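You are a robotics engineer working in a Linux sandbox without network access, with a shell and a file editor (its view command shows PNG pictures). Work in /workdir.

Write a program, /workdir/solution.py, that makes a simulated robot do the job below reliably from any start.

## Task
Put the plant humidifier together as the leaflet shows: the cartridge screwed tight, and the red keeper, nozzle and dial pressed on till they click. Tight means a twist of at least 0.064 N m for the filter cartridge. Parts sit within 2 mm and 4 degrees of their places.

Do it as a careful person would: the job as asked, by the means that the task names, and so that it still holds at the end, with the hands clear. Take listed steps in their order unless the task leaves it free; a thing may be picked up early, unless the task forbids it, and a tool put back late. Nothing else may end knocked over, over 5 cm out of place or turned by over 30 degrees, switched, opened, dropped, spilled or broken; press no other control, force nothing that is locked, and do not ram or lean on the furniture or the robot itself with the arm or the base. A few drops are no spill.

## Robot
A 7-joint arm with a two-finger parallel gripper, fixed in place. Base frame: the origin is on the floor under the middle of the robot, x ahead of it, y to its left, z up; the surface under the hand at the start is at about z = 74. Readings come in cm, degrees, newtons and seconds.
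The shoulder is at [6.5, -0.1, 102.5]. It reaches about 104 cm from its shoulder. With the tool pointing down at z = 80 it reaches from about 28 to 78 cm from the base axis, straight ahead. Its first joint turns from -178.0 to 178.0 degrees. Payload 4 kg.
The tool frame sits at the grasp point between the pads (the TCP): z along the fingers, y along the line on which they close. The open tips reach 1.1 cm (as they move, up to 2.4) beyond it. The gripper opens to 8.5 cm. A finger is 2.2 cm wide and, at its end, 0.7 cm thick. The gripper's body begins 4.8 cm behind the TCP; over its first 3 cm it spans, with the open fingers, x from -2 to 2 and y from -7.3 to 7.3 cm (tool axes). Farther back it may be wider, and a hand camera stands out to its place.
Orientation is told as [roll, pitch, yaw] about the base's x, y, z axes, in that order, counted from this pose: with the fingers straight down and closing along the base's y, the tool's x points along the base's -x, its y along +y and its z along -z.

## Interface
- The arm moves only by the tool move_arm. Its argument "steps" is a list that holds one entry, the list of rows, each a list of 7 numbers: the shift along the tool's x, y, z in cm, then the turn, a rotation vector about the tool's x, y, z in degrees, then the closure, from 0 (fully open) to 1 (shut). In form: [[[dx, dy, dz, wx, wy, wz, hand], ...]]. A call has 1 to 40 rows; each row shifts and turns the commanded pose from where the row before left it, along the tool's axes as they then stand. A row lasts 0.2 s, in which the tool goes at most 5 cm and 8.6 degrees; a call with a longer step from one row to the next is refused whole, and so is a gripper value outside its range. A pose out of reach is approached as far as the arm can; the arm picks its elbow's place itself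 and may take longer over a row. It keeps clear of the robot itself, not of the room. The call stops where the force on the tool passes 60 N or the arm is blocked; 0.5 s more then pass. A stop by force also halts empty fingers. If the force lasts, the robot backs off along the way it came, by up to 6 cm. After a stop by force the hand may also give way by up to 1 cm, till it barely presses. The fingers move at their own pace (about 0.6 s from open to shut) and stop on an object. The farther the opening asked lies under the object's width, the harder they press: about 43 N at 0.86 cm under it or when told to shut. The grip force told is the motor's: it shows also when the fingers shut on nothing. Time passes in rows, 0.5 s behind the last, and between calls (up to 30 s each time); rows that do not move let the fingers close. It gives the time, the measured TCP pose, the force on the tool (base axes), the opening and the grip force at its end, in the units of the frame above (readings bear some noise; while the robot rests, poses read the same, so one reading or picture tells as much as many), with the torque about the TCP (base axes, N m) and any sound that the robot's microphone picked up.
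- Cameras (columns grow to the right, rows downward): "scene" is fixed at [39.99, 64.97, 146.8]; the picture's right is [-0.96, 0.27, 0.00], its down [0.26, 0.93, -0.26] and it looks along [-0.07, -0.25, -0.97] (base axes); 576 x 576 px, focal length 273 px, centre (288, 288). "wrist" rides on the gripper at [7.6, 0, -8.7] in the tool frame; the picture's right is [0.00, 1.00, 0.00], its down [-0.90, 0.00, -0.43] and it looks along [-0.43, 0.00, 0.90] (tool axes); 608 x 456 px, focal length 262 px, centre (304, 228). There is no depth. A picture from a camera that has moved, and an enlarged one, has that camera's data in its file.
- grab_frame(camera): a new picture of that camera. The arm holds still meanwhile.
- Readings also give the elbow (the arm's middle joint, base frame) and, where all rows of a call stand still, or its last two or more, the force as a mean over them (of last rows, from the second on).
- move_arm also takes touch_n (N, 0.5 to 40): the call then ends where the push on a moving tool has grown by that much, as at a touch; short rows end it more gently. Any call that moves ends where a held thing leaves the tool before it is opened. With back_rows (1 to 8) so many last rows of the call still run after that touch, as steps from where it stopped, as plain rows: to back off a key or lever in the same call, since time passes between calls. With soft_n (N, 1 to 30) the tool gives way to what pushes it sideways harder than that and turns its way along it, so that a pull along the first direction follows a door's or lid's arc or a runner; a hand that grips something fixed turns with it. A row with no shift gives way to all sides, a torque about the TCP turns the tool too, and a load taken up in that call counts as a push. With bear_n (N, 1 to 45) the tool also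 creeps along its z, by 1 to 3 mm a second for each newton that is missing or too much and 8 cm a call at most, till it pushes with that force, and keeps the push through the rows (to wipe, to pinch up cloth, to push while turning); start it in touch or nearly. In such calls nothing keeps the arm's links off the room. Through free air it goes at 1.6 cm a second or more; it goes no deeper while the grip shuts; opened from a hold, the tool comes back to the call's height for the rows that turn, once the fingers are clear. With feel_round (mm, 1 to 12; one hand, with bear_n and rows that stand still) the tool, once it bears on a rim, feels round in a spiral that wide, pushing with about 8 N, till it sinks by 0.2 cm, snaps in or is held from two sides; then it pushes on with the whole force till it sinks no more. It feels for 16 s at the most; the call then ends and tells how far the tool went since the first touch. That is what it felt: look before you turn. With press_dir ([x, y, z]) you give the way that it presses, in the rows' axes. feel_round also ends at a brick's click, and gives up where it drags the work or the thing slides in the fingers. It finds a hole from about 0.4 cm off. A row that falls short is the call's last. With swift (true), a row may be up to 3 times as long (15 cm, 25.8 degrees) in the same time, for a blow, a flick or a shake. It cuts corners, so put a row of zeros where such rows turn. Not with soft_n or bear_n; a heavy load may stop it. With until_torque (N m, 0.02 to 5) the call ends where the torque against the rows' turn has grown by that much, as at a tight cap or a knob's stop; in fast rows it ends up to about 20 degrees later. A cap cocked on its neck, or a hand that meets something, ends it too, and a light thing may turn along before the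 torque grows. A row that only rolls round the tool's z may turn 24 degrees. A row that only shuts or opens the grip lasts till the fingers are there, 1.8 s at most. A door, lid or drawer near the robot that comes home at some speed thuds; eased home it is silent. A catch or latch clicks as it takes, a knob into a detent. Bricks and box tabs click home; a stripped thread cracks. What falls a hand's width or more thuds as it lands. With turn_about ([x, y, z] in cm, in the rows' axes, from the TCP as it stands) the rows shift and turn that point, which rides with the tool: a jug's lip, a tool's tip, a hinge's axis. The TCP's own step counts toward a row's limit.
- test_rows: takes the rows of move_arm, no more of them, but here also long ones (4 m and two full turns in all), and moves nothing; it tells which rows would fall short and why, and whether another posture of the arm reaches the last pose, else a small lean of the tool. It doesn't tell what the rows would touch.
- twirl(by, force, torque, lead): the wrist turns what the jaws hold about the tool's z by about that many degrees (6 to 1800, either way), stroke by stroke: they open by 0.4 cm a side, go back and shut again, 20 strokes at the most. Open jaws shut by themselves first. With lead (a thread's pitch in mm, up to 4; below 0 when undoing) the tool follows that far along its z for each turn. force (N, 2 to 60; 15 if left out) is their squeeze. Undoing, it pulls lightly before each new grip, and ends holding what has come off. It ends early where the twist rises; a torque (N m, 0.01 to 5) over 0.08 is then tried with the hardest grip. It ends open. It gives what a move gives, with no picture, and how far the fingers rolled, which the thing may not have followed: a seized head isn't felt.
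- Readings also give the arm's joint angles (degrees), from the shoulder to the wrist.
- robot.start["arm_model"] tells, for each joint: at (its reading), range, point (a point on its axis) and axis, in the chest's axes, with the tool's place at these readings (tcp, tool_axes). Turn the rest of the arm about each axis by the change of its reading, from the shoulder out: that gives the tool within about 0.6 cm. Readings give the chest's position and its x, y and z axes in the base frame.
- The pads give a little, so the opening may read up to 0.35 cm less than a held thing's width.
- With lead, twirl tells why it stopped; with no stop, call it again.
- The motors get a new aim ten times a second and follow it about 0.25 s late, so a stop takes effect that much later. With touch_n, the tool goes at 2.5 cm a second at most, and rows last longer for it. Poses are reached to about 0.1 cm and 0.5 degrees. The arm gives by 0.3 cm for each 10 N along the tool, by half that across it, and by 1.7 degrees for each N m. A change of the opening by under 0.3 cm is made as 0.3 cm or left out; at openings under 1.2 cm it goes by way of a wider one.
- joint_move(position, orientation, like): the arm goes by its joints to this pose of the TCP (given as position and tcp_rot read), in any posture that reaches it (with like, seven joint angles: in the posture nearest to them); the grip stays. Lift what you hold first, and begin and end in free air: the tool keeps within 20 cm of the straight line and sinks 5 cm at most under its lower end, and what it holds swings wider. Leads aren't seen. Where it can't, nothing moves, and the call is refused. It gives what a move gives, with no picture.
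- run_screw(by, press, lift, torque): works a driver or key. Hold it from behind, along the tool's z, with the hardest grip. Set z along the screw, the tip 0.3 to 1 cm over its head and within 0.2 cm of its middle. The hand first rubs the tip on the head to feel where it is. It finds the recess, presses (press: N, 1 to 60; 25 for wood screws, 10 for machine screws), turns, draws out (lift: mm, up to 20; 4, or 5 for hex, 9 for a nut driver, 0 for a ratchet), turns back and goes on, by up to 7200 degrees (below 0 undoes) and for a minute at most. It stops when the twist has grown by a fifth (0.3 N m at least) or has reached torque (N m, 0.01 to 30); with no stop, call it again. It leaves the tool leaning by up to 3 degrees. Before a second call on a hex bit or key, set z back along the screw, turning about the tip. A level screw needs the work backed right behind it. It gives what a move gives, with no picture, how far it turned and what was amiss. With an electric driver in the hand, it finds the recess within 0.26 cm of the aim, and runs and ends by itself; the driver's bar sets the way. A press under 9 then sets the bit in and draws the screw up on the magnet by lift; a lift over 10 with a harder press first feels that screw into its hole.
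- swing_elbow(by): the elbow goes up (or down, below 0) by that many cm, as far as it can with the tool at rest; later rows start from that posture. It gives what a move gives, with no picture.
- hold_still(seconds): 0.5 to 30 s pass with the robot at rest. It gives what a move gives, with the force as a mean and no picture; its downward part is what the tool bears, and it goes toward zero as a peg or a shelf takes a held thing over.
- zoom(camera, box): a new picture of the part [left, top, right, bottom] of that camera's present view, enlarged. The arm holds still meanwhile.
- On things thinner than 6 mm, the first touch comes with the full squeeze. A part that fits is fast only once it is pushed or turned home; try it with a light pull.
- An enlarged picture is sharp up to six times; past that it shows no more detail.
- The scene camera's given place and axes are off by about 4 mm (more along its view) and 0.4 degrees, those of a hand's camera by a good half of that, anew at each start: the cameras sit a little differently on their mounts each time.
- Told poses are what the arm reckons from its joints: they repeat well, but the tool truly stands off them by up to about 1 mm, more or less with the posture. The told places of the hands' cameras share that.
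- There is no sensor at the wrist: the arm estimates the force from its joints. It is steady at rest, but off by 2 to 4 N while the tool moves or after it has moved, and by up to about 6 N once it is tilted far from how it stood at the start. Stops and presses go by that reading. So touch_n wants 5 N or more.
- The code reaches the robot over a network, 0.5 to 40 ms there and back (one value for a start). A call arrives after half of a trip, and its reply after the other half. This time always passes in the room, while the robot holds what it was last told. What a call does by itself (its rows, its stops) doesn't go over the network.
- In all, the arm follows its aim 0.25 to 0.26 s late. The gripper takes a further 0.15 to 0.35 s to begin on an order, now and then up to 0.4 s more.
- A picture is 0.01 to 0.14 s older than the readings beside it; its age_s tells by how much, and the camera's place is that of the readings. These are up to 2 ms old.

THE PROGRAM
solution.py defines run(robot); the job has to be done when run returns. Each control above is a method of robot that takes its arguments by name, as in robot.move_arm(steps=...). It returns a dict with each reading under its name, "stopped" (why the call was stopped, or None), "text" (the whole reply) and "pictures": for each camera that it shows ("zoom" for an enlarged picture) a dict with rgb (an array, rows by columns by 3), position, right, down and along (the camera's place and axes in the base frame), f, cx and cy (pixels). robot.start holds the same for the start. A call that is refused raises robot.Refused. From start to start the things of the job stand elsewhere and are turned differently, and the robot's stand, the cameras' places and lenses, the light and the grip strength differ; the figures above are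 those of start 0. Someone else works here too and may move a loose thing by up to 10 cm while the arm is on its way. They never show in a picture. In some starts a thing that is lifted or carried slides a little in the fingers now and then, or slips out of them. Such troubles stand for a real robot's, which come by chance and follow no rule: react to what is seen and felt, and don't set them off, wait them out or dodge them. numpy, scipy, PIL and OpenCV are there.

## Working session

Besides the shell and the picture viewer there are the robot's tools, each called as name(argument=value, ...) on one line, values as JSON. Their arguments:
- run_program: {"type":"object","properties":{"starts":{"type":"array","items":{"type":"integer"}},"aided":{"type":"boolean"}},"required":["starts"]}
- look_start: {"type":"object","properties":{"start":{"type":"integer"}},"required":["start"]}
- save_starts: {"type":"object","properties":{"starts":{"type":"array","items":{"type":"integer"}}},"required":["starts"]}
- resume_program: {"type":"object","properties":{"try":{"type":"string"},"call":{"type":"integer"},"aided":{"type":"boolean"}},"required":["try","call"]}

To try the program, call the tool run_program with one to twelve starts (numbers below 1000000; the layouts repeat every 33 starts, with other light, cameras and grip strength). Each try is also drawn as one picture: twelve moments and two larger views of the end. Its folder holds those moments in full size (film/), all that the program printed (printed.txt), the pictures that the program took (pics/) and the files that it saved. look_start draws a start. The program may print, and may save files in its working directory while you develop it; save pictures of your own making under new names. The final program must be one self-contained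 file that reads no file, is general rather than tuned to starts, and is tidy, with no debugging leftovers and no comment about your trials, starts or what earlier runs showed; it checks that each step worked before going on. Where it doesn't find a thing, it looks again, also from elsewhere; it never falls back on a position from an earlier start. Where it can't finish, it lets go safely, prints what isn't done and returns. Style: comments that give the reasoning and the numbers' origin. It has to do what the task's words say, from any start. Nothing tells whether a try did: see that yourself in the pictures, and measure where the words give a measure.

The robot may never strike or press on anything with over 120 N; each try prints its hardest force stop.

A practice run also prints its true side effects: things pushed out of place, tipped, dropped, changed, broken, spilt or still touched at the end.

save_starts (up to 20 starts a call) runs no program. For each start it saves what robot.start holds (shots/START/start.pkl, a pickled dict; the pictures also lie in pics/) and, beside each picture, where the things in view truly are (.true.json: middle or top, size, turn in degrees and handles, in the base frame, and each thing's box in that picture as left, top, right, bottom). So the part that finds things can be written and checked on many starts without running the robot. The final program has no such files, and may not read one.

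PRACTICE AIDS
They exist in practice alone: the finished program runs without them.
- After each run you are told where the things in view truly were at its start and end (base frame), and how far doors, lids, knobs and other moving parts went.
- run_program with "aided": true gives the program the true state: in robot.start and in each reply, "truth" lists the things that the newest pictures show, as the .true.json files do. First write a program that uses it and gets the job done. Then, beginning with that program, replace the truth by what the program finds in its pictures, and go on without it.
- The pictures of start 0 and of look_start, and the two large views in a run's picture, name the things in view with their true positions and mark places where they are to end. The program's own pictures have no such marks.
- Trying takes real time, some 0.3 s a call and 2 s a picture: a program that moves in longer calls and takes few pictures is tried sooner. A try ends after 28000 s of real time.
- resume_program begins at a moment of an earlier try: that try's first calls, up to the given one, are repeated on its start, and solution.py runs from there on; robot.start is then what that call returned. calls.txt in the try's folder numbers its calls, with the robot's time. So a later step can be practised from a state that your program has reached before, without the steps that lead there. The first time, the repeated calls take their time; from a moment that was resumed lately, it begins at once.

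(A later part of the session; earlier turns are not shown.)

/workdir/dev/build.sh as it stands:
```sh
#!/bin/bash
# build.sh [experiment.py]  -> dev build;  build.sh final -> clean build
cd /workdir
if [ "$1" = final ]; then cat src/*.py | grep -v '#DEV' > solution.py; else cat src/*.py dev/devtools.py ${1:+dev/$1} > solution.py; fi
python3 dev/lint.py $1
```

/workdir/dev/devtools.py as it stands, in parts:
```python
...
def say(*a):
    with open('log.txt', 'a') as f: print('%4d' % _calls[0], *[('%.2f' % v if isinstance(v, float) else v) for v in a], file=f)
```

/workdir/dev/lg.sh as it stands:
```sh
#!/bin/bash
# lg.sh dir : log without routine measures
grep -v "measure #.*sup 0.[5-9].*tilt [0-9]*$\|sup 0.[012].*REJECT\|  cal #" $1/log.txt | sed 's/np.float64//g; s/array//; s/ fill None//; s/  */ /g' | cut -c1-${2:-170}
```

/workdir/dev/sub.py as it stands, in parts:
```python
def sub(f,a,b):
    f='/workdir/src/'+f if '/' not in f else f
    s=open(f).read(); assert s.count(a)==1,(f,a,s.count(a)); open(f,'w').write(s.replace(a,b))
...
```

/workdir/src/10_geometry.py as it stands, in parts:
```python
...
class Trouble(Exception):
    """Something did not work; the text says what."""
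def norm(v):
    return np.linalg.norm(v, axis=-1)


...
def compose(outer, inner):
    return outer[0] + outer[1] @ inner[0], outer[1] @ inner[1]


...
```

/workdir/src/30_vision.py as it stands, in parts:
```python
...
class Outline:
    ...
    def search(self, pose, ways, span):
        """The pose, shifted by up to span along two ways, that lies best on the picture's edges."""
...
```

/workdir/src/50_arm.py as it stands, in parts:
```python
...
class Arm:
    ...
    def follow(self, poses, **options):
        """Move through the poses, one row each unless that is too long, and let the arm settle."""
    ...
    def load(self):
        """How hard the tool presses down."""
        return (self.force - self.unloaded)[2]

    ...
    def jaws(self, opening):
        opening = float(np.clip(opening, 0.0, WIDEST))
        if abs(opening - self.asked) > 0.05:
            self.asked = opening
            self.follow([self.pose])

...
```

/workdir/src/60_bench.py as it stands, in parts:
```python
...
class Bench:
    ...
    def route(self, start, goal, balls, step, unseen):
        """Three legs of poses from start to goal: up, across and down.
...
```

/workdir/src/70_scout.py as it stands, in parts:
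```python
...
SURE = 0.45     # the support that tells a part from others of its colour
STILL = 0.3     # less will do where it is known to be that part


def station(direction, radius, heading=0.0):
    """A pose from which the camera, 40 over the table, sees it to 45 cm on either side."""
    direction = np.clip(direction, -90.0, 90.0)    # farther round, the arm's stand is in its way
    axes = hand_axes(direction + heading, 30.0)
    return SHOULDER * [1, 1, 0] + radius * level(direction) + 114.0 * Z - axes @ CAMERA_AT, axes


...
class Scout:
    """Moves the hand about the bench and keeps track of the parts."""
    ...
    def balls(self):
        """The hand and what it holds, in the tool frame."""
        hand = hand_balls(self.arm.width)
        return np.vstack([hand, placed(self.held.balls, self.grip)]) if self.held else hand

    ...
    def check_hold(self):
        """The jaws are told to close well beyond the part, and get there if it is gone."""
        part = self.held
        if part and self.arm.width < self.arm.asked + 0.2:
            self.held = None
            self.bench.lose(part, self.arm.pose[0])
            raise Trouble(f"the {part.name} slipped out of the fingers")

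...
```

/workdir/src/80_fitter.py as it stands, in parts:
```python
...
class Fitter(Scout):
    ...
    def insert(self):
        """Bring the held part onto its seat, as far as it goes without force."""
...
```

View /workdir/runs/030_start21/pics/000_scene.png

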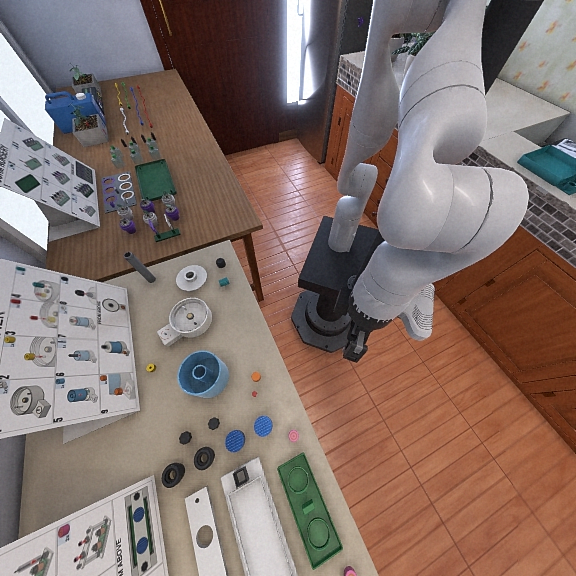

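```bash
cd /workdir && sed -n 95,175p runs/029_start23/calls.txt | tr '\n' ';'; echo; ls runs/029_start23/pics | grep png | sed -n 30,70p | tr '\n' ' '; dev/lg.sh runs/030_start23 200 | sed -n 20,32p
```

```text
95 137.0 s move_arm;96 138.2 s hold_still;97 139.5 s move_arm;98 140.7 s hold_still;99 140.7 s zoom;100 148.6 s move_arm;101 149.8 s hold_still;102 149.8 s grab_frame;103 149.9 s zoom;104 150.4 s zoom;105 150.5 s zoom;106 150.7 s zoom;107 151.0 s zoom;108 151.1 s zoom;109 151.3 s zoom;110 151.5 s zoom;111 153.1 s move_arm;112 154.3 s hold_still;113 156.9 s move_arm;114 158.1 s hold_still;115 158.1 s grab_frame;116 167.6 s move_arm;117 168.8 s hold_still;118 168.8 s grab_frame;119 168.9 s zoom;120 169.7 s move_arm;121 170.9 s hold_still;122 173.5 s move_arm;123 174.7 s hold_still;124 175.8 s move_arm;125 177.0 s hold_still;126 178.1 s move_arm;127 179.3 s hold_still;128 180.6 s move_arm;129 181.8 s hold_still;130 189.1 s move_arm;131 190.3 s hold_still;132 190.3 s grab_frame;133 190.4 s zoom;134 190.8 s zoom;135 191.0 s zoom;136 191.2 s zoom;137 191.4 s zoom;138 191.6 s zoom;139 191.9 s zoom;140 192.1 s zoom;141 198.1 s move_arm;142 199.3 s hold_still;143 199.3 s grab_frame;144 209.2 s move_arm;145 210.4 s hold_still;146 210.4 s zoom;147 215.8 s move_arm;148 217.0 s hold_still;149 217.0 s grab_frame;150 217.1 s zoom;151 218.0 s move_arm;152 219.2 s hold_still;153 221.7 s move_arm;154 222.9 s hold_still;155 224.0 s move_arm;156 225.2 s hold_still;157 230.2 s move_arm;158 231.4 s hold_still;159 231.4 s zoom;160 231.6 s zoom;161 233.5 s move_arm;162 234.8 s hold_still;163 236.1 s move_arm;164 237.3 s hold_still;165 237.3 s zoom;166 238.2 s move_arm;167 239.4 s hold_still;168 240.2 s move_arm;169 241.4 s hold_still;170 242.1 s move_arm;171 243.3 s hold_still;172 244.0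 s move_arm;173 245.2 s hold_still;174 247.5 s move_arm;175 248.8 s hold_still;
071_zoom.png 077_wrist.png 081_wrist.png 082_zoom.png 091_zoom.png 092_zoom.png 098_zoom.png 117_zoom.png 121_wrist.png 122_zoom.png 123_zoom.png 124_zoom.png 125_zoom.png 126_zoom.png 127_zoom.png 128_zoom.png 129_zoom.png 135_wrist.png 139_wrist.png 140_zoom.png 155_wrist.png 156_zoom.png 157_zoom.png 158_zoom.png 159_zoom.png 160_zoom.png 161_zoom.png 162_zoom.png 163_zoom.png 167_wrist.png 171_zoom.png 174_wrist.png 175_zoom.png 185_zoom.png 186_zoom.png 192_zoom.png 212_zoom.png 216_wrist.png 217_zoom.png 218_zoom.png 219_zoom.png  91 down [0.02 0.04 0.82] [-0.1 -0.6 0.4] False
 95 DONE float ring 136.50
 99 station 52.12 42.04 0.48 missing []
 107 move keeper 0.27 tilt 0.00 None
 111 across 8 [ 62. 42. -14. 50. 9. 89. 11.] off [ -6. 1. -14. -0. 9. 0. -4.]
 122 took keeper 1.36 20.20 miss [-0.04 0.03 -0.02]
 122 peek 2 0 0
 125 grip #48 keeper sup 0.91 moved [-0.04 -0. 0.03] turn 0.1 ERR [-0.14 -0.03 -0.03] ang 1 tilt 0
 131 grip #50 keeper sup 0.90 moved [0. 0.01 0.01] turn 0.1 ERR [-0.19 -0. -0.05] ang 0 tilt 0
 135 above [-0.01 0.01 0.42]
 137 down [0. 0.01 0.12] [-0.3 -0.2 1.8] True
 138 < 194.10 [44.69, 47.07, 81.88] [-0.2, 0.3, -129.6] F [-1.0, 0.7, 5.7] M [0.07, -0.17, 0.0] w 1.36 20.20 ['heard: snap']
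 139 press 10.00 7.93 -0.01 [0.1 0.1 7.8] True
```

```bash
cd /workdir && python3 - <<'E'
from PIL import Image
n=['139_wrist','140_zoom','155_wrist','167_wrist','171_zoom','175_zoom']
im=Image.new('RGB',(608*3,456*2))
for i,a in enumerate(n):
    im.paste(Image.open(f'runs/029_start23/pics/{a}.png').resize((608,456)),(608*(i%3),456*(i//3)))
im.resize((1500,750)).save('v/a.png')
E
```

```text
(no output)
```

View /workdir/v/a.png

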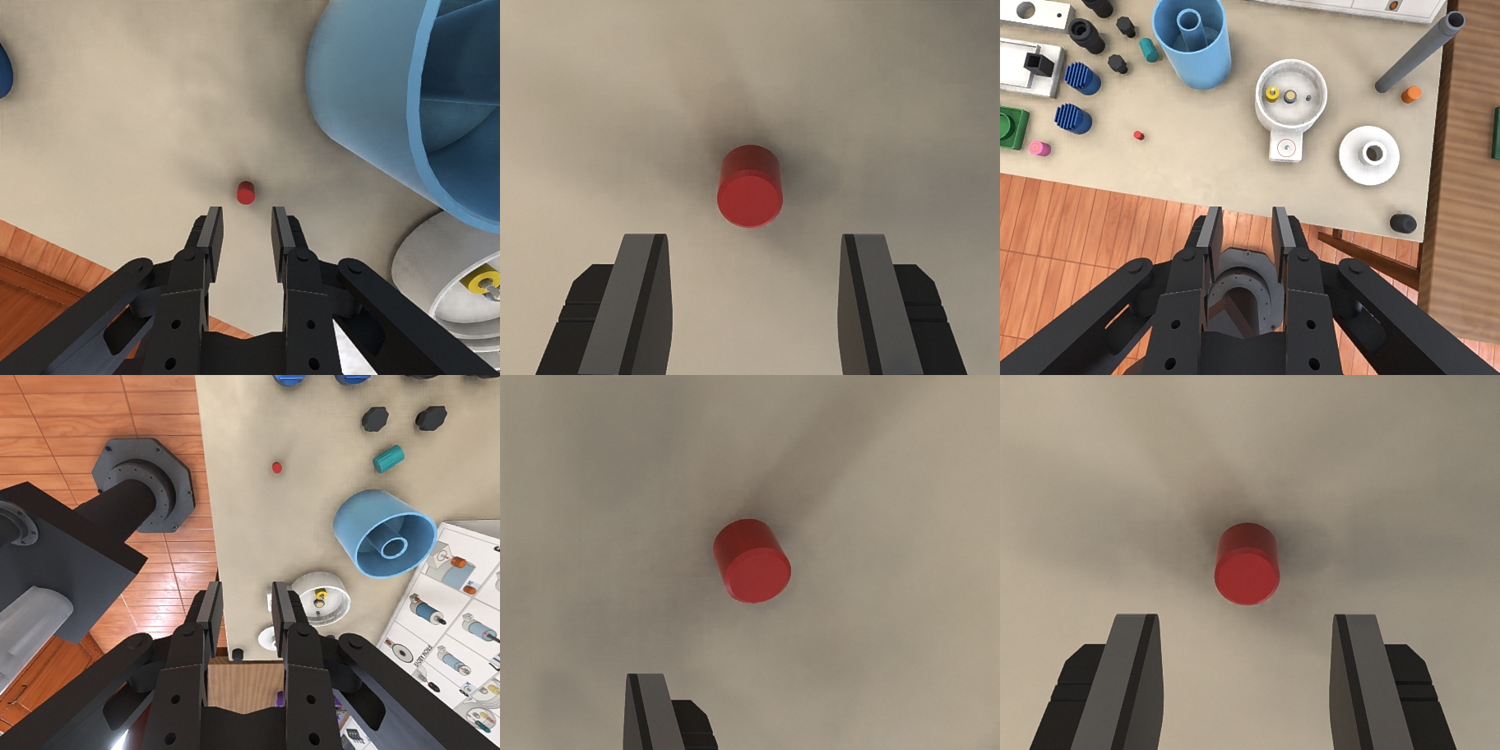

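```bash
cd /workdir && python3 - <<'E'
import json, numpy as np
from PIL import Image
for a in ['139_wrist','140_zoom','155_wrist','171_zoom','175_zoom']:
    d=json.load(open(f'runs/029_start23/pics/{a}.json')); im=np.array(Image.open(f'runs/029_start23/pics/{a}.png').convert('RGB')).astype(float)
    m=(im[...,0]>2.2*im[...,1])&(im[...,0]>2.2*im[...,2])&(im[...,0]>70)
    from scipy import ndimage
    l,n=ndimage.label(m); k=1+np.argmax(np.bincount(l.ravel())[1:]); y,x=np.argwhere(l==k).mean(0)
    if a=='139_wrist': print(d)
    c=d.get('camera',d)
    r=np.array(c['along'])+np.array(c['right'])*(x-c['cx'])/c['f']+np.array(c['down'])*(y-c['cy'])/c['f']
    p=np.array(c['position']); print(a,(p+r*(74.7-p[2])/r[2]).round(2))
E
```

```text
{'position': [30.09, 61.83, 89.69], 'right': [0.9906, -0.1366, 0.0056], 'down': [-0.126, -0.8961, 0.4255], 'along': [-0.0531, -0.4222, -0.905], 'f': 261.7, 'cx': 304.0, 'cy': 228.0, 'age_s': 0.071}
139_wrist [28.77 54.38 74.7 ]
140_zoom [28.77 54.27 74.7 ]
155_wrist [21.26 56.82 74.7 ]
171_zoom [21.25 56.37 74.7 ]
175_zoom [21.19 56.37 74.7 ]
```

```bash
cd /workdir && cat dev/sub.py; grep -n "unrest" src/*.py; sed -n 68,92p src/70_scout.py; grep -n "def outlook" -A18 src/70_scout.py
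```

```text
def sub(f,a,b):
    f='/workdir/src/'+f if '/' not in f else f
    s=open(f).read(); assert s.count(a)==1,(f,a,s.count(a)); open(f,'w').write(s.replace(a,b))
def cut(f,a,b,new):
    f='/workdir/src/'+f if '/' not in f else f
    s=open(f).read(); assert s.count(a)==1,(f,a,s.count(a)); i=s.index(a); j=s.index(b,i+1) if b else len(s); open(f,'w').write(s[:i]+new+s[j:])
src/60_bench.py:80:        self.unrest, self.dice = 0.0, np.random.default_rng(0)
src/60_bench.py:84:        return self.dice.uniform(0.0, self.unrest)
src/80_fitter.py:298:            self.bench.unrest = np.clip(0.15 * (rounds[part] - 4), 0.0, 0.6)    # 4 are still usual
                    raise Trouble(f"the {mover.name} has been moved")

    def go(self, goal):
        """Take the hand to a pose: quickly up and across, then a glance, and gently down."""
        arm = self.arm
        unseen = max((part.height + part.seated * part.rise for part in self.kit.values()
                      if part.pose is None and part is not self.held), default=0.0)
        step = 2.0 if self.held else 3.5
        up, across, down = self.bench.route(arm.pose, goal, self.balls(), step, unseen)
        stopped = arm.follow([*up, *across])
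        self.check_hold()
        say('  across', len(across), np.array(arm.reply['joint angles']).round(), 'off', (arm.reply['joint angles'] - posture(*across[-1], 2)).round()) if np.abs(arm.reply['joint angles'] - posture(*across[-1], 2)).max() > 12 else 0  #DEV
        arm.raise_elbow()
        if not stopped and arm.pose[0][2] > goal[0][2] + 5.0:
            self.glance()
        if not stopped and norm(across[-1][0] - goal[0]) > 0.1:
            stopped = arm.follow(down, touch_n=BUMP)
            self.check_hold()
        if stopped or norm(arm.pose[0] - goal[0]) > 1.0:
            say('  go', stopped, arm.pose[0] - goal[0], arm.reply['joint angles'])  #DEV
            raise Trouble("the hand met something on its way")

    def best_fit(self, view, part, guesses, span, screens, turning):
        """The likeliest fit of a resting part near any of the guesses, and that guess."""
        # Until the camera's place is known, everything may seem 0.5 higher or lower.
208:    def outlook(self, wanted, views):
209-        """The station that shows most of what matters, past the fingers and the tall parts."""
210-        (points, worth), obstacles = self.interests(wanted), self.bench.parts()
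211-        for view, _ in views:
212-            worth[view.shows(points, obstacles)] *= 0.2
213-        focus = outward(np.average(points, axis=0, weights=worth))
214-        options = []
215-        for aside, radius, heading in product((0, 15, -15, 30, -30), (42, 52, 62),
216-                                              range(-90, 91, 45)):
217-            pose = station(focus + aside, radius, heading)
218-            joints = posture(*pose)
219-            if joints is not None:
220-                shown = self.arm.view(self.arm.lens, pose).shows(points, obstacles)
221-                options.append((0.2 * (strain(joints) + self.bench.whim()) + abs(aside) / 500
222-                                - worth @ shown / worth.sum(), pose))
223-        return cheapest(options)[1]
224-
225-    def survey(self, wanted):
226-        """Look over the bench, from more places as long as a part is missing."""
```

```bash
cd /workdir && python3 - <<'E' && dev/build.sh && sed -n 76,92p src/60_bench.py && sed -n 292,312p src/80_fitter.py
import sys; sys.path.insert(0,'dev')
from sub import *
sub('60_bench.py','''        return self.dice.uniform(0.0, self.unrest)
''','''        return self.dice.uniform(0.0, self.unrest)

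    def stir(self, amount):
        """Let chance count for more, up to what a tight place costs."""
        self.unrest = min(0.6, self.unrest + amount)
''')
sub('80_fitter.py','''            self.bench.unrest = np.clip(0.15 * (rounds[part] - 4), 0.0, 0.6)    # 4 are still usual
''','''            if rounds[part] == 1:
                self.bench.unrest = 0.0
            elif rounds[part] > 4:    # so many are still usual
                self.bench.stir(0.15)
''')
sub('70_scout.py','''            raise Trouble("the hand met something on its way")
''','''            self.bench.stir(0.3)
            raise Trouble("the arm was stopped on its way")
''')
sub('70_scout.py','''            if joints is not None:
                shown = self.arm''','''            if joints is not None and abs(joints[0]) < STAND + 1.0:
                shown = self.arm''')
sub('70_scout.py','''    direction = np.clip(direction, -90.0, 90.0)    # farther round, the arm's stand is in its way
    axes''','''    direction = np.clip(direction, -STAND, STAND)
    axes''')
sub('70_scout.py','''STILL = 0.3     # less will do where it is known to be that part
''','''STILL = 0.3     # less will do where it is known to be that part
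STAND = 90.0    # farther round than this, the elbow comes near the robot's stand
''')
E
```

```text
NO ATTR view __dict__ 2075
        self.top = 74.0    # the task's figure; measured later with the camera's mount
        self.kit = make_kit()
        self.base, *self.steps = self.kit.values()
        self.ground = None
        self.unrest, self.dice = 0.0, np.random.default_rng(0)

    def whim(self):
        """A chance cost, so that a plan that has failed is not made again just as it was."""
        return self.dice.uniform(0.0, self.unrest)

    def stir(self, amount):
        """Let chance count for more, up to what a tight place costs."""
        self.unrest = min(0.6, self.unrest + amount)

    def table(self, points):
        return points[..., 2] - self.top

        """Work in rounds on the first part that is not done; tells whether all is done."""
        self.arm.unwind()
        rounds = Counter()
        while max(rounds.values(), default=0) < PATIENCE:
            part = next((part for part in self.bench.steps if not part.done), None)
            rounds[part] += 1
            if rounds[part] == 1:
                self.bench.unrest = 0.0
            elif rounds[part] > 4:    # so many are still usual
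                self.bench.stir(0.15)
            try:
                if part is None:
                    self.inspect()
                    return True
                self.advance(part)
            except Exception as trouble:    # whatever it was, the next round looks afresh
                print(f"At the {part.name if part else 'last check'}: {trouble}.")
                say('TROUBLE', trouble, '' if isinstance(trouble, Trouble) else 'BUG ' + __import__('traceback').format_exc())  #DEV
        return False

    def withdraw(self):
```

run_program(starts=[21,53,55,34,37,38,40,42,45,48], aided=true)

```text
start 21: the program ran to its end; ended at 992 s after 619 calls; force stops 0; side effects: none; picture: runs/031_start21/film.png
truly, at the start (base frame, cm): humidifier base middle [44.8, 51.3, 77.0], turned 150.0 degrees; float ring middle [47.3, 66.9, 74.7], turned 37.0 degrees; humidifier tank middle [29.6, 63.2, 79.0], turned -42.0 degrees; mist pipe middle [66.6, 40.6, 81.5], turned 118.0 degrees; tank lid middle [52.8, 35.2, 75.4], turned -152.0 degrees; filter cartridge middle [40.7, 33.0, 75.3], turned 44.0 degrees; mist nozzle middle [45.9, 25.8, 75.3], turned 62.0 degrees; mist dial middle [16.8, 58.5, 74.9], turned -124.0 degrees; light module middle [1.7, 68.4, 74.9], turned 135.0 degrees; heat sink middle [10.0, 69.1, 75.5], turned 135.0 degrees; heat sink middle [15.5, 74.6, 75.5], turned 135.0 degrees; pot saucer middle [-6.0, 80.3, 75.7], turned -45.0 degrees
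truly, at the end (base frame, cm): humidifier base middle [36.2, 44.6, 77.0], turned -83.0 degrees; humidifier tank middle [38.6, 44.8, 83.4], turned -57.0 degrees; mist pipe middle [38.6, 44.8, 84.9], turned 138.0 degrees; tank lid middle [38.6, 44.8, 89.1], turned -134.0 degrees; mist nozzle middle [38.6, 44.8, 92.8], turned 85.0 degrees; mist dial middle [29.9, 43.8, 77.8], turned 8.0 degrees; heat sink middle [10.0, 69.1, 75.5], turned 135.0 degrees; light module middle [1.7, 68.4, 74.9], turned 135.0 degrees
At the keeper: the keeper has been moved.
The humidifier is put together.

start 53: the program ran to its end; ended at 1010 s after 612 calls; force stops 0; side effects: none; picture: runs/031_start53/film.png
truly, at the start (base frame, cm): humidifier base middle [51.5, 40.0, 77.0], turned -43.0 degrees; humidifier tank middle [40.7, 55.5, 79.0], turned 34.0 degrees; mist pipe middle [67.5, 39.4, 81.5], turned 107.0 degrees; tank lid middle [59.4, 26.0, 75.4], turned 122.0 degrees; float keeper middle [31.5, 47.2, 74.7], turned 151.0 degrees; filter cartridge middle [55.3, 54.2, 75.3], turned -13.0 degrees; mist nozzle middle [56.4, 12.4, 75.3], turned 133.0 degrees; mist dial middle [52.6, 18.5, 74.9], turned -56.0 degrees; white name label middle [78.5, 11.3, 78.7], turned -45.0 degrees
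truly, at the end (base frame, cm): humidifier base middle [51.7, 40.3, 77.0], turned -48.0 degrees; humidifier tank middle [53.4, 41.9, 83.4], turned 19.0 degrees; mist pipe middle [53.4, 41.9, 84.9], turned 117.0 degrees; tank lid middle [53.4, 41.9, 89.1], turned 139.0 degrees; mist nozzle middle [53.4, 41.9, 92.8], turned 176.0 degrees; mist dial middle [46.9, 36.0, 77.8], turned 99.0 degrees; heat sink middle [17.0, 62.0, 75.5], turned 135.0 degrees; thumb knob middle [29.5, 66.0, 75.3], turned 135.0 degrees; light module middle [8.8, 61.4, 74.9], turned 135.0 degrees; heat sink middle [22.6, 67.5, 75.5], turned 135.0 degrees
At the keeper: the keeper has been moved.
The humidifier is put together.

start 55: the program ran to its end; ended at 943 s after 578 calls; force stops 0; side effects: none; picture: runs/031_start55/film.png
truly, at the start (base frame, cm): humidifier base middle [49.8, 49.2, 77.0], turned -43.0 degrees; float ring middle [34.6, 62.8, 74.7], turned 32.0 degrees; humidifier tank middle [20.8, 55.9, 79.0], turned 49.0 degrees; mist pipe middle [74.2, 38.6, 81.5], turned 101.0 degrees; tank lid middle [59.3, 37.5, 75.4], turned 134.0 degrees; filter cartridge middle [28.5, 44.5, 75.3], turned -40.0 degrees; mist nozzle middle [41.8, 26.4, 75.3], turned -95.0 degrees; mist dial middle [49.7, 22.4, 74.9], turned 15.0 degrees; white name label middle [75.0, 14.8, 78.7], turned -45.0 degrees; purple name label middle [79.2, 19.1, 78.7], turned -45.0 degrees; purple corm cup middle [79.8, 7.2, 77.6], turned -125.0 degrees; label holder middle [77.1, 17.0, 75.5], turned -45.0 degrees; white corm cup middle [85.6, 1.4, 77.6], turned 135.0 degrees; white corm cup middle [86.1, 13.6, 77.6], turned 175.0 degrees
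truly, at the end (base frame, cm): humidifier base middle [50.0, 49.8, 77.0], turned -51.0 degrees; humidifier tank middle [51.8, 51.4, 83.4], turned 22.0 degrees; tank lid middle [51.8, 51.4, 89.1], turned 148.0 degrees; mist nozzle middle [51.8, 51.4, 92.8], turned 9.0 degrees; mist dial middle [45.0, 45.8, 77.8], turned 172.0 degrees
The humidifier is put together.

start 34: the program ran to its end; ended at 1049 s after 657 calls; force stops 0; side effects: none; picture: runs/031_start34/film.png
truly, at the start (base frame, cm): humidifier base middle [54.2, 38.2, 77.0], turned 134.0 degrees; float ring middle [37.1, 37.4, 74.7], turned 131.0 degrees; humidifier tank middle [41.9, 45.9, 79.0], turned 146.0 degrees; mist pipe middle [75.5, 35.0, 81.5], turned 138.0 degrees; tank lid middle [59.0, 18.2, 75.4], turned -127.0 degrees; filter cartridge middle [35.2, 27.2, 75.3], turned -109.0 degrees; mist nozzle middle [62.4, 32.3, 75.3], turned 160.0 degrees; mist dial middle [51.4, 23.4, 74.9], turned 137.0 degrees; heat sink middle [13.5, 58.5, 75.5], turned 135.0 degrees; thumb knob middle [26.0, 62.4, 75.3], turned 135.0 degrees; heat sink middle [19.0, 64.0, 75.5], turned 135.0 degrees; light module middle [5.2, 57.8, 74.9], turned 135.0 degrees; lamp shade middle [24.3, 69.6, 76.2], turned 135.0 degrees; thumb knob middle [31.3, 67.7, 75.3], turned 135.0 degrees
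truly, at the end (base frame, cm): humidifier base middle [49.4, 33.6, 77.0], turned -85.0 degrees; humidifier tank middle [51.8, 33.8, 83.4], turned 131.0 degrees; mist pipe middle [51.8, 33.8, 84.9], turned 118.0 degrees; tank lid middle [51.7, 33.8, 89.1], turned -109.0 degrees; mist nozzle middle [51.8, 33.8, 92.8], turned 167.0 degrees; mist dial middle [43.0, 33.0, 77.8], turned 2.0 degrees; heat sink middle [13.5, 58.5, 75.5], turned 135.0 degrees; thumb knob middle [26.0, 62.4, 75.3], turned 135.0 degrees; heat sink middle [19.0, 64.0, 75.5], turned 135.0 degrees; light module middle [5.2, 57.8, 74.9], turned 135.0 degrees
At the keeper: the keeper has been moved.
The humidifier is put together.

start 37: the program ran to its end; ended at 988 s after 605 calls; force stops 0; side effects: none; picture: runs/031_start37/film.png
truly, at the start (base frame, cm): humidifier base middle [59.1, 40.4, 77.0], turned -55.0 degrees; float ring middle [47.4, 32.1, 74.7], turned 11.0 degrees; humidifier tank middle [44.0, 51.6, 79.0], turned 37.0 degrees; mist pipe middle [78.8, 39.3, 81.5], turned 164.0 degrees; tank lid middle [70.1, 22.1, 75.4], turned 27.0 degrees; float keeper middle [48.8, 25.0, 74.7], turned 151.0 degrees; filter cartridge middle [39.1, 40.7, 75.3], turned -57.0 degrees; mist nozzle middle [55.7, 17.6, 75.3], turned -159.0 degrees; mist dial middle [73.0, 48.9, 74.9], turned 161.0 degrees
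truly, at the end (base frame, cm): humidifier base middle [59.3, 40.7, 77.0], turned -57.0 degrees; humidifier tank middle [61.3, 42.0, 83.4], turned 20.0 degrees; tank lid middle [61.3, 42.0, 89.1], turned 46.0 degrees; mist nozzle middle [61.3, 42.0, 92.8], turned 159.0 degrees; mist dial middle [54.0, 37.2, 77.8], turned -48.0 degrees
The humidifier is put together.

start 38: the program ran to its end; ended at 889 s after 542 calls; force stops 0; side effects: none; picture: runs/031_start38/film.png
truly, at the start (base frame, cm): humidifier base middle [52.4, 40.1, 77.0], turned -38.0 degrees; float ring middle [55.9, 15.6, 74.7], turned -54.0 degrees; humidifier tank middle [39.9, 58.1, 79.0], turned 28.0 degrees; mist pipe middle [69.9, 38.6, 81.5], turned 165.0 degrees; tank lid middle [62.1, 29.2, 75.4], turned 133.0 degrees; float keeper middle [37.5, 34.5, 74.7], turned -150.0 degrees; filter cartridge middle [42.9, 28.6, 75.3], turned -168.0 degrees; mist nozzle middle [53.7, 23.9, 75.3], turned -70.0 degrees; mist dial middle [28.9, 52.3, 74.9], turned 93.0 degrees
truly, at the end (base frame, cm): humidifier base middle [52.3, 40.7, 77.0], turned -44.0 degrees; humidifier tank middle [54.0, 42.5, 83.4], turned 9.0 degrees; mist pipe middle [54.0, 42.4, 84.9], turned 174.0 degrees; tank lid middle [54.0, 42.5, 89.1], turned 146.0 degrees; mist nozzle middle [54.0, 42.4, 92.8], turned -57.0 degrees; mist dial middle [47.8, 36.1, 77.8], turned 67.0 degrees; heat sink middle [17.0, 62.0, 75.5], turned 135.0 degrees; thumb knob middle [29.5, 66.0, 75.3], turned 135.0 degrees; light module middle [8.8, 61.4, 74.9], turned 135.0 degrees; heat sink middle [22.6, 67.5, 75.5], turned 135.0 degrees
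At the cartridge: the cartridge has been moved.
The humidifier is put together.

start 40: the program ran to its end; ended at 1005 s after 607 calls; force stops 0; side effects: none; picture: runs/031_start40/film.png
truly, at the start (base frame, cm): humidifier base middle [44.0, 39.4, 77.0], turned -46.0 degrees; float ring middle [31.4, 29.5, 74.7], turned 160.0 degrees; humidifier tank middle [29.2, 53.5, 79.0], turned 84.0 degrees; mist pipe middle [67.6, 38.9, 81.5], turned 110.0 degrees; tank lid middle [57.6, 28.3, 75.4], turned 120.0 degrees; float keeper middle [58.0, 44.1, 74.7], turned -7.0 degrees; filter cartridge middle [39.8, 47.8, 75.3], turned -51.0 degrees; mist nozzle middle [74.6, 44.1, 75.3], turned -25.0 degrees; mist dial middle [46.2, 25.2, 74.9], turned 173.0 degrees; white name label middle [71.4, 11.3, 78.7], turned -45.0 degrees; purple name label middle [75.7, 15.6, 78.7], turned -45.0 degrees; label holder middle [73.5, 13.4, 75.5], turned -45.0 degrees; purple corm cup middle [76.2, 3.7, 77.6], turned -125.0 degrees
truly, at the end (base frame, cm): humidifier base middle [41.1, 36.8, 77.0], turned -94.0 degrees; humidifier tank middle [43.5, 36.6, 83.4], turned 62.0 degrees; mist pipe middle [43.5, 36.6, 84.9], turned 123.0 degrees; tank lid middle [43.5, 36.5, 89.1], turned 139.0 degrees; mist nozzle middle [43.5, 36.6, 92.8], turned -41.0 degrees; mist dial middle [34.7, 37.3, 77.8], turned -17.0 degrees; heat sink middle [10.0, 62.0, 75.5], turned 135.0 degrees; thumb knob middle [22.4, 66.0, 75.3], turned 135.0 degrees; heat sink middle [15.5, 67.5, 75.5], turned 135.0 degrees; light module middle [1.7, 61.4, 74.9], turned 135.0 degrees
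The humidifier is put together.

start 42: the program ran to its end; ended at 1013 s after 626 calls; force stops 0; side effects: none; picture: runs/031_start42/film.png
truly, at the start (base frame, cm): humidifier base middle [42.6, 46.4, 77.0], turned 144.0 degrees; float ring middle [25.2, 48.9, 74.7], turned -151.0 degrees; humidifier tank middle [32.4, 64.0, 79.0], turned 31.0 degrees; mist pipe middle [69.1, 40.4, 81.5], turned 142.0 degrees; tank lid middle [52.2, 34.3, 75.4], turned 133.0 degrees; filter cartridge middle [33.7, 30.1, 75.3], turned -24.0 degrees; mist nozzle middle [40.5, 24.4, 75.3], turned 133.0 degrees; mist dial middle [49.1, 22.2, 74.9], turned 71.0 degrees; white name label middle [67.9, 14.8, 78.7], turned -45.0 degrees; purple name label middle [72.1, 19.1, 78.7], turned -45.0 degrees
truly, at the end (base frame, cm): humidifier base middle [35.9, 43.0, 77.0], turned -84.0 degrees; humidifier tank middle [38.3, 43.2, 83.4], turned 17.0 degrees; mist pipe middle [38.3, 43.2, 84.9], turned 133.0 degrees; tank lid middle [38.2, 43.2, 89.1], turned 150.0 degrees; mist nozzle middle [38.3, 43.2, 92.8], turned 154.0 degrees; mist dial middle [29.5, 42.3, 77.8], turned -165.0 degrees; heat sink middle [6.4, 65.5, 75.5], turned 135.0 degrees; thumb knob middle [18.9, 69.5, 75.3], turned 135.0 degrees; light module middle [-1.8, 64.9, 74.9], turned 135.0 degrees; heat sink middle [12.0, 71.1, 75.5], turned 135.0 degrees
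At the cartridge: the cartridge slipped out of the fingers.
At the cartridge: the cartridge has been moved.
The humidifier is put together.

start 45: the program ran to its end; ended at 928 s after 589 calls; force stops 0; side effects: none; picture: runs/031_start45/film.png
truly, at the start (base frame, cm): humidifier base middle [40.0, 39.3, 77.0], turned -40.0 degrees; float ring middle [43.9, 27.5, 74.7], turned 135.0 degrees; humidifier tank middle [26.4, 52.9, 79.0], turned 160.0 degrees; mist pipe middle [55.3, 21.5, 81.5], turned 157.0 degrees; tank lid middle [51.6, 31.6, 75.4], turned 135.0 degrees; float keeper middle [27.2, 34.8, 74.7], turned -112.0 degrees; filter cartridge middle [36.2, 18.7, 75.3], turned -18.0 degrees; mist nozzle middle [47.6, 12.0, 75.3], turned -158.0 degrees; mist dial middle [41.1, 16.1, 74.9], turned -163.0 degrees; heat sink middle [6.4, 58.5, 75.5], turned 135.0 degrees; light module middle [-1.8, 57.8, 74.9], turned 135.0 degrees; heat sink middle [12.0, 64.0, 75.5], turned 135.0 degrees; thumb knob middle [18.9, 62.4, 75.3], turned 135.0 degrees
truly, at the end (base frame, cm): humidifier base middle [38.9, 42.6, 77.0], turned -87.0 degrees; humidifier tank middle [41.3, 42.7, 83.4], turned 141.0 degrees; mist pipe middle [41.3, 42.7, 84.9], turned -175.0 degrees; tank lid middle [41.3, 42.8, 89.1], turned 166.0 degrees; mist nozzle middle [41.3, 42.7, 92.8], turned -166.0 degrees; mist dial middle [32.5, 42.3, 77.8], turned -41.0 degrees; heat sink middle [6.4, 58.5, 75.5], turned 135.0 degrees; thumb knob middle [18.9, 62.4, 75.3], turned 135.0 degrees; heat sink middle [12.0, 64.0, 75.5], turned 135.0 degrees; light module middle [-1.8, 57.8, 74.9], turned 135.0 degrees; thumb knob middle [24.2, 67.7, 75.3], turned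 135.0 degrees; lamp shade middle [17.3, 69.6, 76.2], turned 135.0 degrees
The humidifier is put together.

start 48: the program ran to its end; ended at 1051 s after 639 calls; force stops 0; side effects: none; picture: runs/031_start48/film.png
truly, at the start (base frame, cm): humidifier base middle [62.6, 22.5, 77.0], turned -169.0 degrees; float ring middle [39.4, -13.3, 74.7], turned 173.0 degrees; humidifier tank middle [44.1, 34.3, 79.0], turned 126.0 degrees; mist pipe middle [64.4, -3.4, 81.5], turned 94.0 degrees; tank lid middle [50.3, -10.9, 75.4], turned 107.0 degrees; float keeper middle [40.7, -4.0, 74.7], turned 93.0 degrees; filter cartridge middle [40.0, 19.5, 75.3], turned 39.0 degrees; mist nozzle middle [42.1, 11.4, 75.3], turned 148.0 degrees; mist dial middle [61.3, -8.4, 74.9], turned 65.0 degrees; heat sink middle [45.9, 46.8, 75.5], turned 90.0 degrees; light module middle [39.6, 52.2, 74.9], turned 90.0 degrees; heat sink middle [53.7, 46.8, 75.5], turned 90.0 degrees; thumb knob middle [57.5, 40.8, 75.3], turned 90.0 degrees; pot saucer middle [42.5, 66.0, 75.7], turned -90.0 degrees; lamp shade middle [61.4, 47.0, 76.2], turned 90.0 degrees
truly, at the end (base frame, cm): humidifier base middle [62.6, 22.4, 77.0], turned -170.0 degrees; humidifier tank middle [63.0, 20.1, 83.4], turned 100.0 degrees; mist pipe middle [63.0, 20.0, 84.9], turned 117.0 degrees; tank lid middle [63.0, 20.0, 89.1], turned 140.0 degrees; mist nozzle middle [63.0, 20.0, 92.8], turned -166.0 degrees; mist dial middle [61.5, 28.7, 77.8], turned 176.0 degrees; thumb knob middle [57.5, 40.8, 75.3], turned 90.0 degrees; heat sink middle [45.9, 46.8, 75.5], turned 90.0 degrees; heat sink middle [53.7, 46.8, 75.5], turned 90.0 degrees; thumb knob middle [65.0, 40.8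, 75.3], turned 90.0 degrees
At the dial: the base is no longer where it was.
The humidifier is put together.
```

```bash
cd /workdir && grep -B6 -A14 "TROUBLE" runs/031_start48/log.txt | sed 's/  */ /g' | cut -c1-190; echo; for d in runs/031_*; do echo "== $d"; grep -E "BUG|thud|crack|thumb|feel|blocked|  go " $d/log.txt | cut -c1-200; grep -E "DONE" $d/log.txt | wc -l; done; echo; grep -h "grip #" runs/031_*/log.txt | awk '{for(i=1;i<=NF;i++) if($i=="sup") if ($(i+1)<0.62) print}' | sed 's/  */ /g' | cut -c1-150; grep -h "fingers rolled" runs/031_*/log.txt | grep stopped | grep -o "rolled: [0-9.]*" | tr '\n' ' '; grep -c "heard: snap" runs/031_*/log.txt
```

```text
 541 across 11 [ -4. 51. 17. 32. -12. 112. 5.] off [ 4. -0. 17. 1. -12. 0. 5.]
 546 measure #150 dial sup 0.74 fill 0.99/0.00 moved [-0.05 0.17 0. ] turn 0.0 ERR [-0.11 -0.02 -0.04] ang 0 tilt 0
 554 took dial 2.55 36.20 miss [-0.02 0.03 0. ]
 554 peek 0 0 2
 561 grip #152 dial sup 0.70 fill None moved [-0.01 -0.04 0.03] turn 0.5 ERR [ 0.06 -0.16 -0.01] ang 0 tilt 0
 562 measure #153 base sup 0.64 fill 0.09/0.18 moved [-0.07 -0.11 0. ] turn 0.1 ERR [ 0.16 -0.24 -0.04] ang 1 tilt 0 REJECT
 562 TROUBLE the base is no longer where it was 
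 565 across 21 [ -4. 50. 15. 41. -10. 104. 5.] off [ 5. -0. 15. 1. -10. -0. 5.]
 569 grip #155 dial sup 0.73 fill None moved [ 0.04 -0.01 0.02] turn 0.6 ERR [-0.06 0.02 0.04] ang 1 tilt 0
 573 set down dial [-0.02 0.03 0.05] drop 0.00 load 5.20
 582 station 1.62 42.23 0.28 missing ['base', 'float ring', 'keeper', 'cartridge', 'tank', 'pipe', 'lid', 'nozzle']
 583 measure #157 dial sup 0.84 fill 0.99/0.00 moved [ 0.05 -0.04 0. ] turn 0.0 ERR [-0.06 -0.06 -0.04] ang 0 tilt 0
 584 box 101.11 221.04 254.44
 584 measure #158 base sup 0.76 fill 0.36/0.00 moved [ 0.14 -0.05 0. ] turn 101.2 ERR [ 0.18 0.16 -0.04] ang 1 tilt 0
 584 move dial 0.52 tilt -15.00 None
 588 across 9 [ -4. 51. 18. 32. -13. 112. 5.] off [ 4. -0. 18. 1. -13. 0. 5.]
 593 measure #161 dial sup 0.75 fill 0.99/0.00 moved [-0.03 0.08 0. ] turn 0.0 ERR [-0.09 0.01 -0.04] ang 0 tilt 0
 597 took dial 2.55 34.30 miss [-0. -0.06 0.02]
 597 peek 0 0 2
 601 glance base
 602 measure #163 base sup 0.76 fill 0.24/0.27 moved [-0.06 -0.36 0. ] turn -0.7 ERR [ 0.11 -0.2 -0.04] ang 1 tilt 0

== runs/031_start21
8
== runs/031_start34
8
== runs/031_start37
8
== runs/031_start38
8
== runs/031_start40
8
== runs/031_start42
8
== runs/031_start45
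8
== runs/031_start48
8
== runs/031_start53
8
== runs/031_start55
8

 267 grip #100 cartridge sup 0.61 fill None moved [-0.05 0.03 -0. ] turn 0.9 ERR [-0.05 -0.05 0.02] ang 1 tilt 0
rolled: 323.0 rolled: 2.0 rolled: 325.0 rolled: 2.0 rolled: 341.0 rolled: 2.0 rolled: 328.0 rolled: 2.0 rolled: 325.0 rolled: 2.0 rolled: 325.0 rolled: 2.0 rolled: 324.0 rolled: 2.0 rolled: 322.0 rolled: 2.0 rolled: 327.0 rolled: 2.0 rolled: 350.0 rolled: 2.0 runs/031_start21/log.txt:3
runs/031_start34/log.txt:3
runs/031_start37/log.txt:3
runs/031_start38/log.txt:3
runs/031_start40/log.txt:3
runs/031_start42/log.txt:3
runs/031_start45/log.txt:3
runs/031_start48/log.txt:3
runs/031_start53/log.txt:3
runs/031_start55/log.txt:3
```

```bash
cd /workdir && python3 - <<'E'
import glob,re,numpy as np
bad=[];good=[]
for f in glob.glob('runs/02[0-9]*/log.txt')+glob.glob('runs/03*/log.txt'):
    for l in open(f):
        m=re.search(r'measure #(\d+) (.*?) sup (\S+) fill (\S+)/(\S+) moved \[(.*?)\] turn (\S+) ERR \[(.*?)\] ang (\S+)',l)
        if not m: continue
        name,sup,own,bare=m.group(2),float(m.group(3)),float(m.group(4)),float(m.group(5))
        err=np.linalg.norm([float(v) for v in m.group(8).split()][:2])
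        if bare>0.5*own+0.05:
            (bad if err>0.6 else good).append((sup,name,own,bare,round(err,2),f.split('/')[1],m.group(1)))
print(len(bad),len(good))
for b in sorted(bad)[-12:]: print('bad',b)
for b in sorted(good)[:14]: print('good',b)
E
grep -n "0.65" src/70_scout.py
```

```text
130 37
bad (0.29, 'pipe', 0.04, 0.15, np.float64(52.49), '026_start0', '471')
bad (0.29, 'pipe', 0.33, 0.47, np.float64(49.93), '026_start0', '495')
bad (0.29, 'pipe', 0.35, 0.46, np.float64(49.93), '026_start0', '437')
bad (0.29, 'pipe', 0.48, 0.45, np.float64(5.52), '026_start0', '166')
bad (0.33, 'pipe', 0.38, 0.38, np.float64(50.06), '026_start0', '349')
bad (0.34, 'pipe', 0.5, 0.44, np.float64(5.37), '026_start0', '501')
bad (0.35, 'pipe', 0.24, 0.65, np.float64(5.16), '026_start0', '258')
bad (0.37, 'pipe', 0.39, 0.56, np.float64(4.46), '026_start0', '198')
bad (0.39, 'pipe', 0.47, 0.48, np.float64(5.58), '026_start0', '179')
bad (0.4, 'pipe', 0.13, 0.25, np.float64(35.0), '031_start55', '7')
bad (0.47, 'base', 0.41, 0.41, np.float64(0.67), '027_start0', '122')
bad (0.49, 'base', 0.39, 0.41, np.float64(0.64), '027_start0', '213')
good (0.34, 'base', 0.16, 0.32, np.float64(0.15), '020_start1', '179')
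good (0.36, 'base', 0.03, 0.31, np.float64(0.18), '027_start2', '146')
good (0.44, 'base', 0.41, 0.42, np.float64(0.53), '027_start0', '187')
good (0.46, 'base', 0.42, 0.41, np.float64(0.54), '027_start0', '96')
good (0.46, 'base', 0.47, 0.42, np.float64(0.56), '027_start0', '200')
good (0.47, 'base', 0.41, 0.4, np.float64(0.49), '027_start0', '84')
good (0.47, 'base', 0.43, 0.39, np.float64(0.42), '027_start0', '161')
good (0.49, 'base', 0.41, 0.39, np.float64(0.51), '027_start0', '135')
good (0.5, 'base', 0.39, 0.41, np.float64(0.53), '027_start0', '109')
good (0.5, 'base', 0.44, 0.41, np.float64(0.57), '027_start0', '174')
good (0.53, 'base', 0.46, 0.38, np.float64(0.43), '027_start0', '148')
good (0.64, 'base', 0.09, 0.18, np.float64(0.29), '031_start48', '153')
good (0.66, 'base', 0.14, 0.13, np.float64(0.24), '031_start34', '174')
good (0.68, 'base', 0.2, 0.16, np.float64(0.3), '031_start48', '165')
144:            fitting |= fit.support > 0.65
329:        if merit(fit) < (0.65 if max(part.height, part.radius) > 5.0 else SURE):
```

```bash
cd /workdir && python3 - <<'E'
import sys; sys.path.insert(0,'dev')
from sub import *
sub('70_scout.py','fitting |= fit.support > 0.65','fitting |= fit.support > 0.55')
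E
cat dev/e10.py; grep -h -B3 -A3 "left the tool" runs/0[12]*/log.txt runs/03*/log.txt | grep -E "TROUBLE|left the tool" | sed 's/  */ /g' | cut -c1-130 | head -50
```

```text
# experiment: let the held part fall once per part, somewhere on its way (a check of the recovery)
_go = Scout.go; _dropped = set(); _rng = np.random.default_rng(5)
DROP = set(os.environ.get('DROP', 'float ring,keeper,pipe,lid,nozzle,dial').split(','))
def go_drop(self, goal):
    p = self.held
    if p and p.name in DROP and p.name not in _dropped and norm((goal[0] - self.arm.pose[0])[:2]) > 6:
        _dropped.add(p.name)
        up, across, down = self.bench.route(self.arm.pose, goal, self.balls(), 2.0, 0.0)
        path = [*up, *across]; n = max(2, int(len(path) * _rng.uniform(.3, .85)))
        self.arm.follow(path[:n]); w = self.arm.asked
        say('DROP', p.name, 'foot at', compose(self.arm.pose, self.grip)[0])
        self.arm.jaws(p.waist + 1.0); self.arm.jaws(w); self.check_hold()
    return _go(self, goal)
Scout.go = go_drop
 436 < 597.50 [33.25, 35.96, 86.05] [0.1, 0.2, -97.0] F [0.9, 0.8, -2.7] M [-0.04, 0.25, -0.21] w 1.65 0.10 ['stopped in row 6: th
 437 TROUBLE the cartridge slipped out of the fingers
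 566 < 882.50 [52.75, 29.84, 86.07] [0.0, 0.3, -162.3] F [0.9, -1.2, -1.9] M [0.34, 0.38, -0.21] w 1.61 0.00 ['stopped in row 7: t
 567 TROUBLE the cartridge slipped out of the fingers
 420 < 717.10 [46.77, 30.14, 83.35] [-0.1, 5.0, -143.7] F [0.8, 2.7, -0.8] M [-0.51, 0.05, -0.15] w 3.23 0.10 ['stopped in row 6: 
 421 TROUBLE the lid slipped out of the fingers
 79 < 114.00 [52.46, 36.49, 84.04] [0.1, 0.0, 134.0] F [0.2, -1.0, -2.3] M [0.19, 0.19, -0.08] w 1.17 0.00 ['stopped in row 5: the
 80 TROUBLE the base slipped out of the fingers
 65 < 103.30 [40.7, 40.08, 84.26] [-0.9, -3.7, -149.7] F [0.0, 2.1, 1.3] M [-0.32, -0.03, -0.03] w 1.17 0.20 ['stopped in row 14: 
 66 TROUBLE the float ring slipped out of the fingers
 92 < 116.70 [49.3, 33.7, 84.08] [-0.2, 4.5, -121.6] F [-0.3, 0.3, 0.0] M [-0.4, -0.14, 0.04] w 1.20 0.10 ['stopped in row 11: the
 93 TROUBLE the float ring slipped out of the fingers
 240 < 332.10 [39.16, 40.01, 79.77] [-3.0, -3.8, 176.7] F [0.0, 0.2, -0.4] M [-0.14, 0.01, -0.02] w 1.55 0.00 ['stopped in row 14:
 241 TROUBLE the cartridge slipped out of the fingers
 375 < 641.00 [43.91, 51.49, 90.19] [0.0, 10.2, -126.0] F [0.9, -0.3, -1.2] M [-0.07, 0.33, -0.01] w 2.52 0.10 ['stopped in row 7:
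 376 TROUBLE the tank slipped out of the fingers
 300 < 535.70 [36.7, 61.68, 88.1] [0.0, 4.8, -116.8] F [-0.7, 1.2, -0.2] M [-0.14, 0.05, -0.32] w 2.52 0.10 ['stopped in row 5: th
 301 TROUBLE the tank slipped out of the fingers
 567 < 918.00 [37.45, 36.05, 90.32] [3.5, -12.6, -118.0] F [-0.7, -0.5, 2.3] M [-0.09, 0.16, -0.18] w 1.60 0.00 ['heard: thud', 's
 568 TROUBLE the dial slipped out of the fingers
 79 < 113.60 [41.1, 41.42, 82.05] [0.1, -0.2, -56.8] F [0.1, 0.4, -1.2] M [-0.08, 0.15, -0.06] w 1.24 0.10 ['stopped in row 7: the
 80 TROUBLE the base slipped out of the fingers
 289 < 420.40 [21.03, 50.32, 83.87] [-0.1, -0.1, -106.7] F [-0.9, 0.8, -0.9] M [-0.22, -0.33, -0.29] w 1.64 0.10 ['stopped in row 
 290 TROUBLE the cartridge slipped out of the fingers
 496 TROUBLE the base has been moved 
 497 < 879.90 [13.48, 51.98, 95.36] [-0.2, -64.8, -9.5] F [1.9, 0.8, 0.2] M [-0.19, 0.27, -0.35] w 1.72 0.10 ['heard: thud', 'stop
 498 TROUBLE the pipe slipped out of the fingers 
 323 < 483.30 [40.37, 35.64, 88.04] [0.0, 0.3, -163.6] F [-0.3, 2.6, -0.4] M [-0.15, 0.06, -0.04] w 1.15 0.10 ['stopped in row 20:
 324 TROUBLE the base slipped out of the fingers 
 413 < 705.20 [29.53, 48.76, 91.14] [0.1, 0.0, -115.5] F [-1.4, 1.2, -2.3] M [-0.01, -0.15, -0.06] w 2.56 0.10 ['stopped in row 8:
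 414 TROUBLE the tank slipped out of the fingers 
 220 < 321.20 [19.99, 50.53, 82.91] [0.0, 60.2, 162.9] F [-1.2, 2.2, -1.1] M [-0.12, -0.05, -0.17] w 1.56 0.00 ['stopped in row 36
 221 TROUBLE the cartridge slipped out of the fingers 
```

```bash
cd /workdir && cat > dev/e11.py <<'E'


# experiment: let the held part fall once per part, early in its lift (a check of the recovery)
_go = Scout.go; _dropped = set(); _rng = None
DROP = {'keeper', 'pipe', 'nozzle', 'dial'}
def go_drop(self, goal):
    global _rng
    if _rng is None: _rng = np.random.default_rng(int(abs(self.arm.robot.start['position'][0]) * 100))
    p = self.held
    if p and p.name in DROP and p.name not in _dropped:
        _dropped.add(p.name)
        up, across, down = self.bench.route(self.arm.pose, goal, self.balls(), 2.0, 0.0)
        path = [*up, *across]; n = int(_rng.integers(3, 13))
        self.arm.follow(path[:n]); w = self.arm.asked
        say('DROP', p.name, 'foot at', compose(self.arm.pose, self.grip)[0])
        self.arm.jaws(p.waist + 1.0); self.arm.jaws(w); self.check_hold()
    return _go(self, goal)
Scout.go = go_drop
E
dev/build.sh e11.py
```

```text
NO ATTR view __dict__ 2075
```

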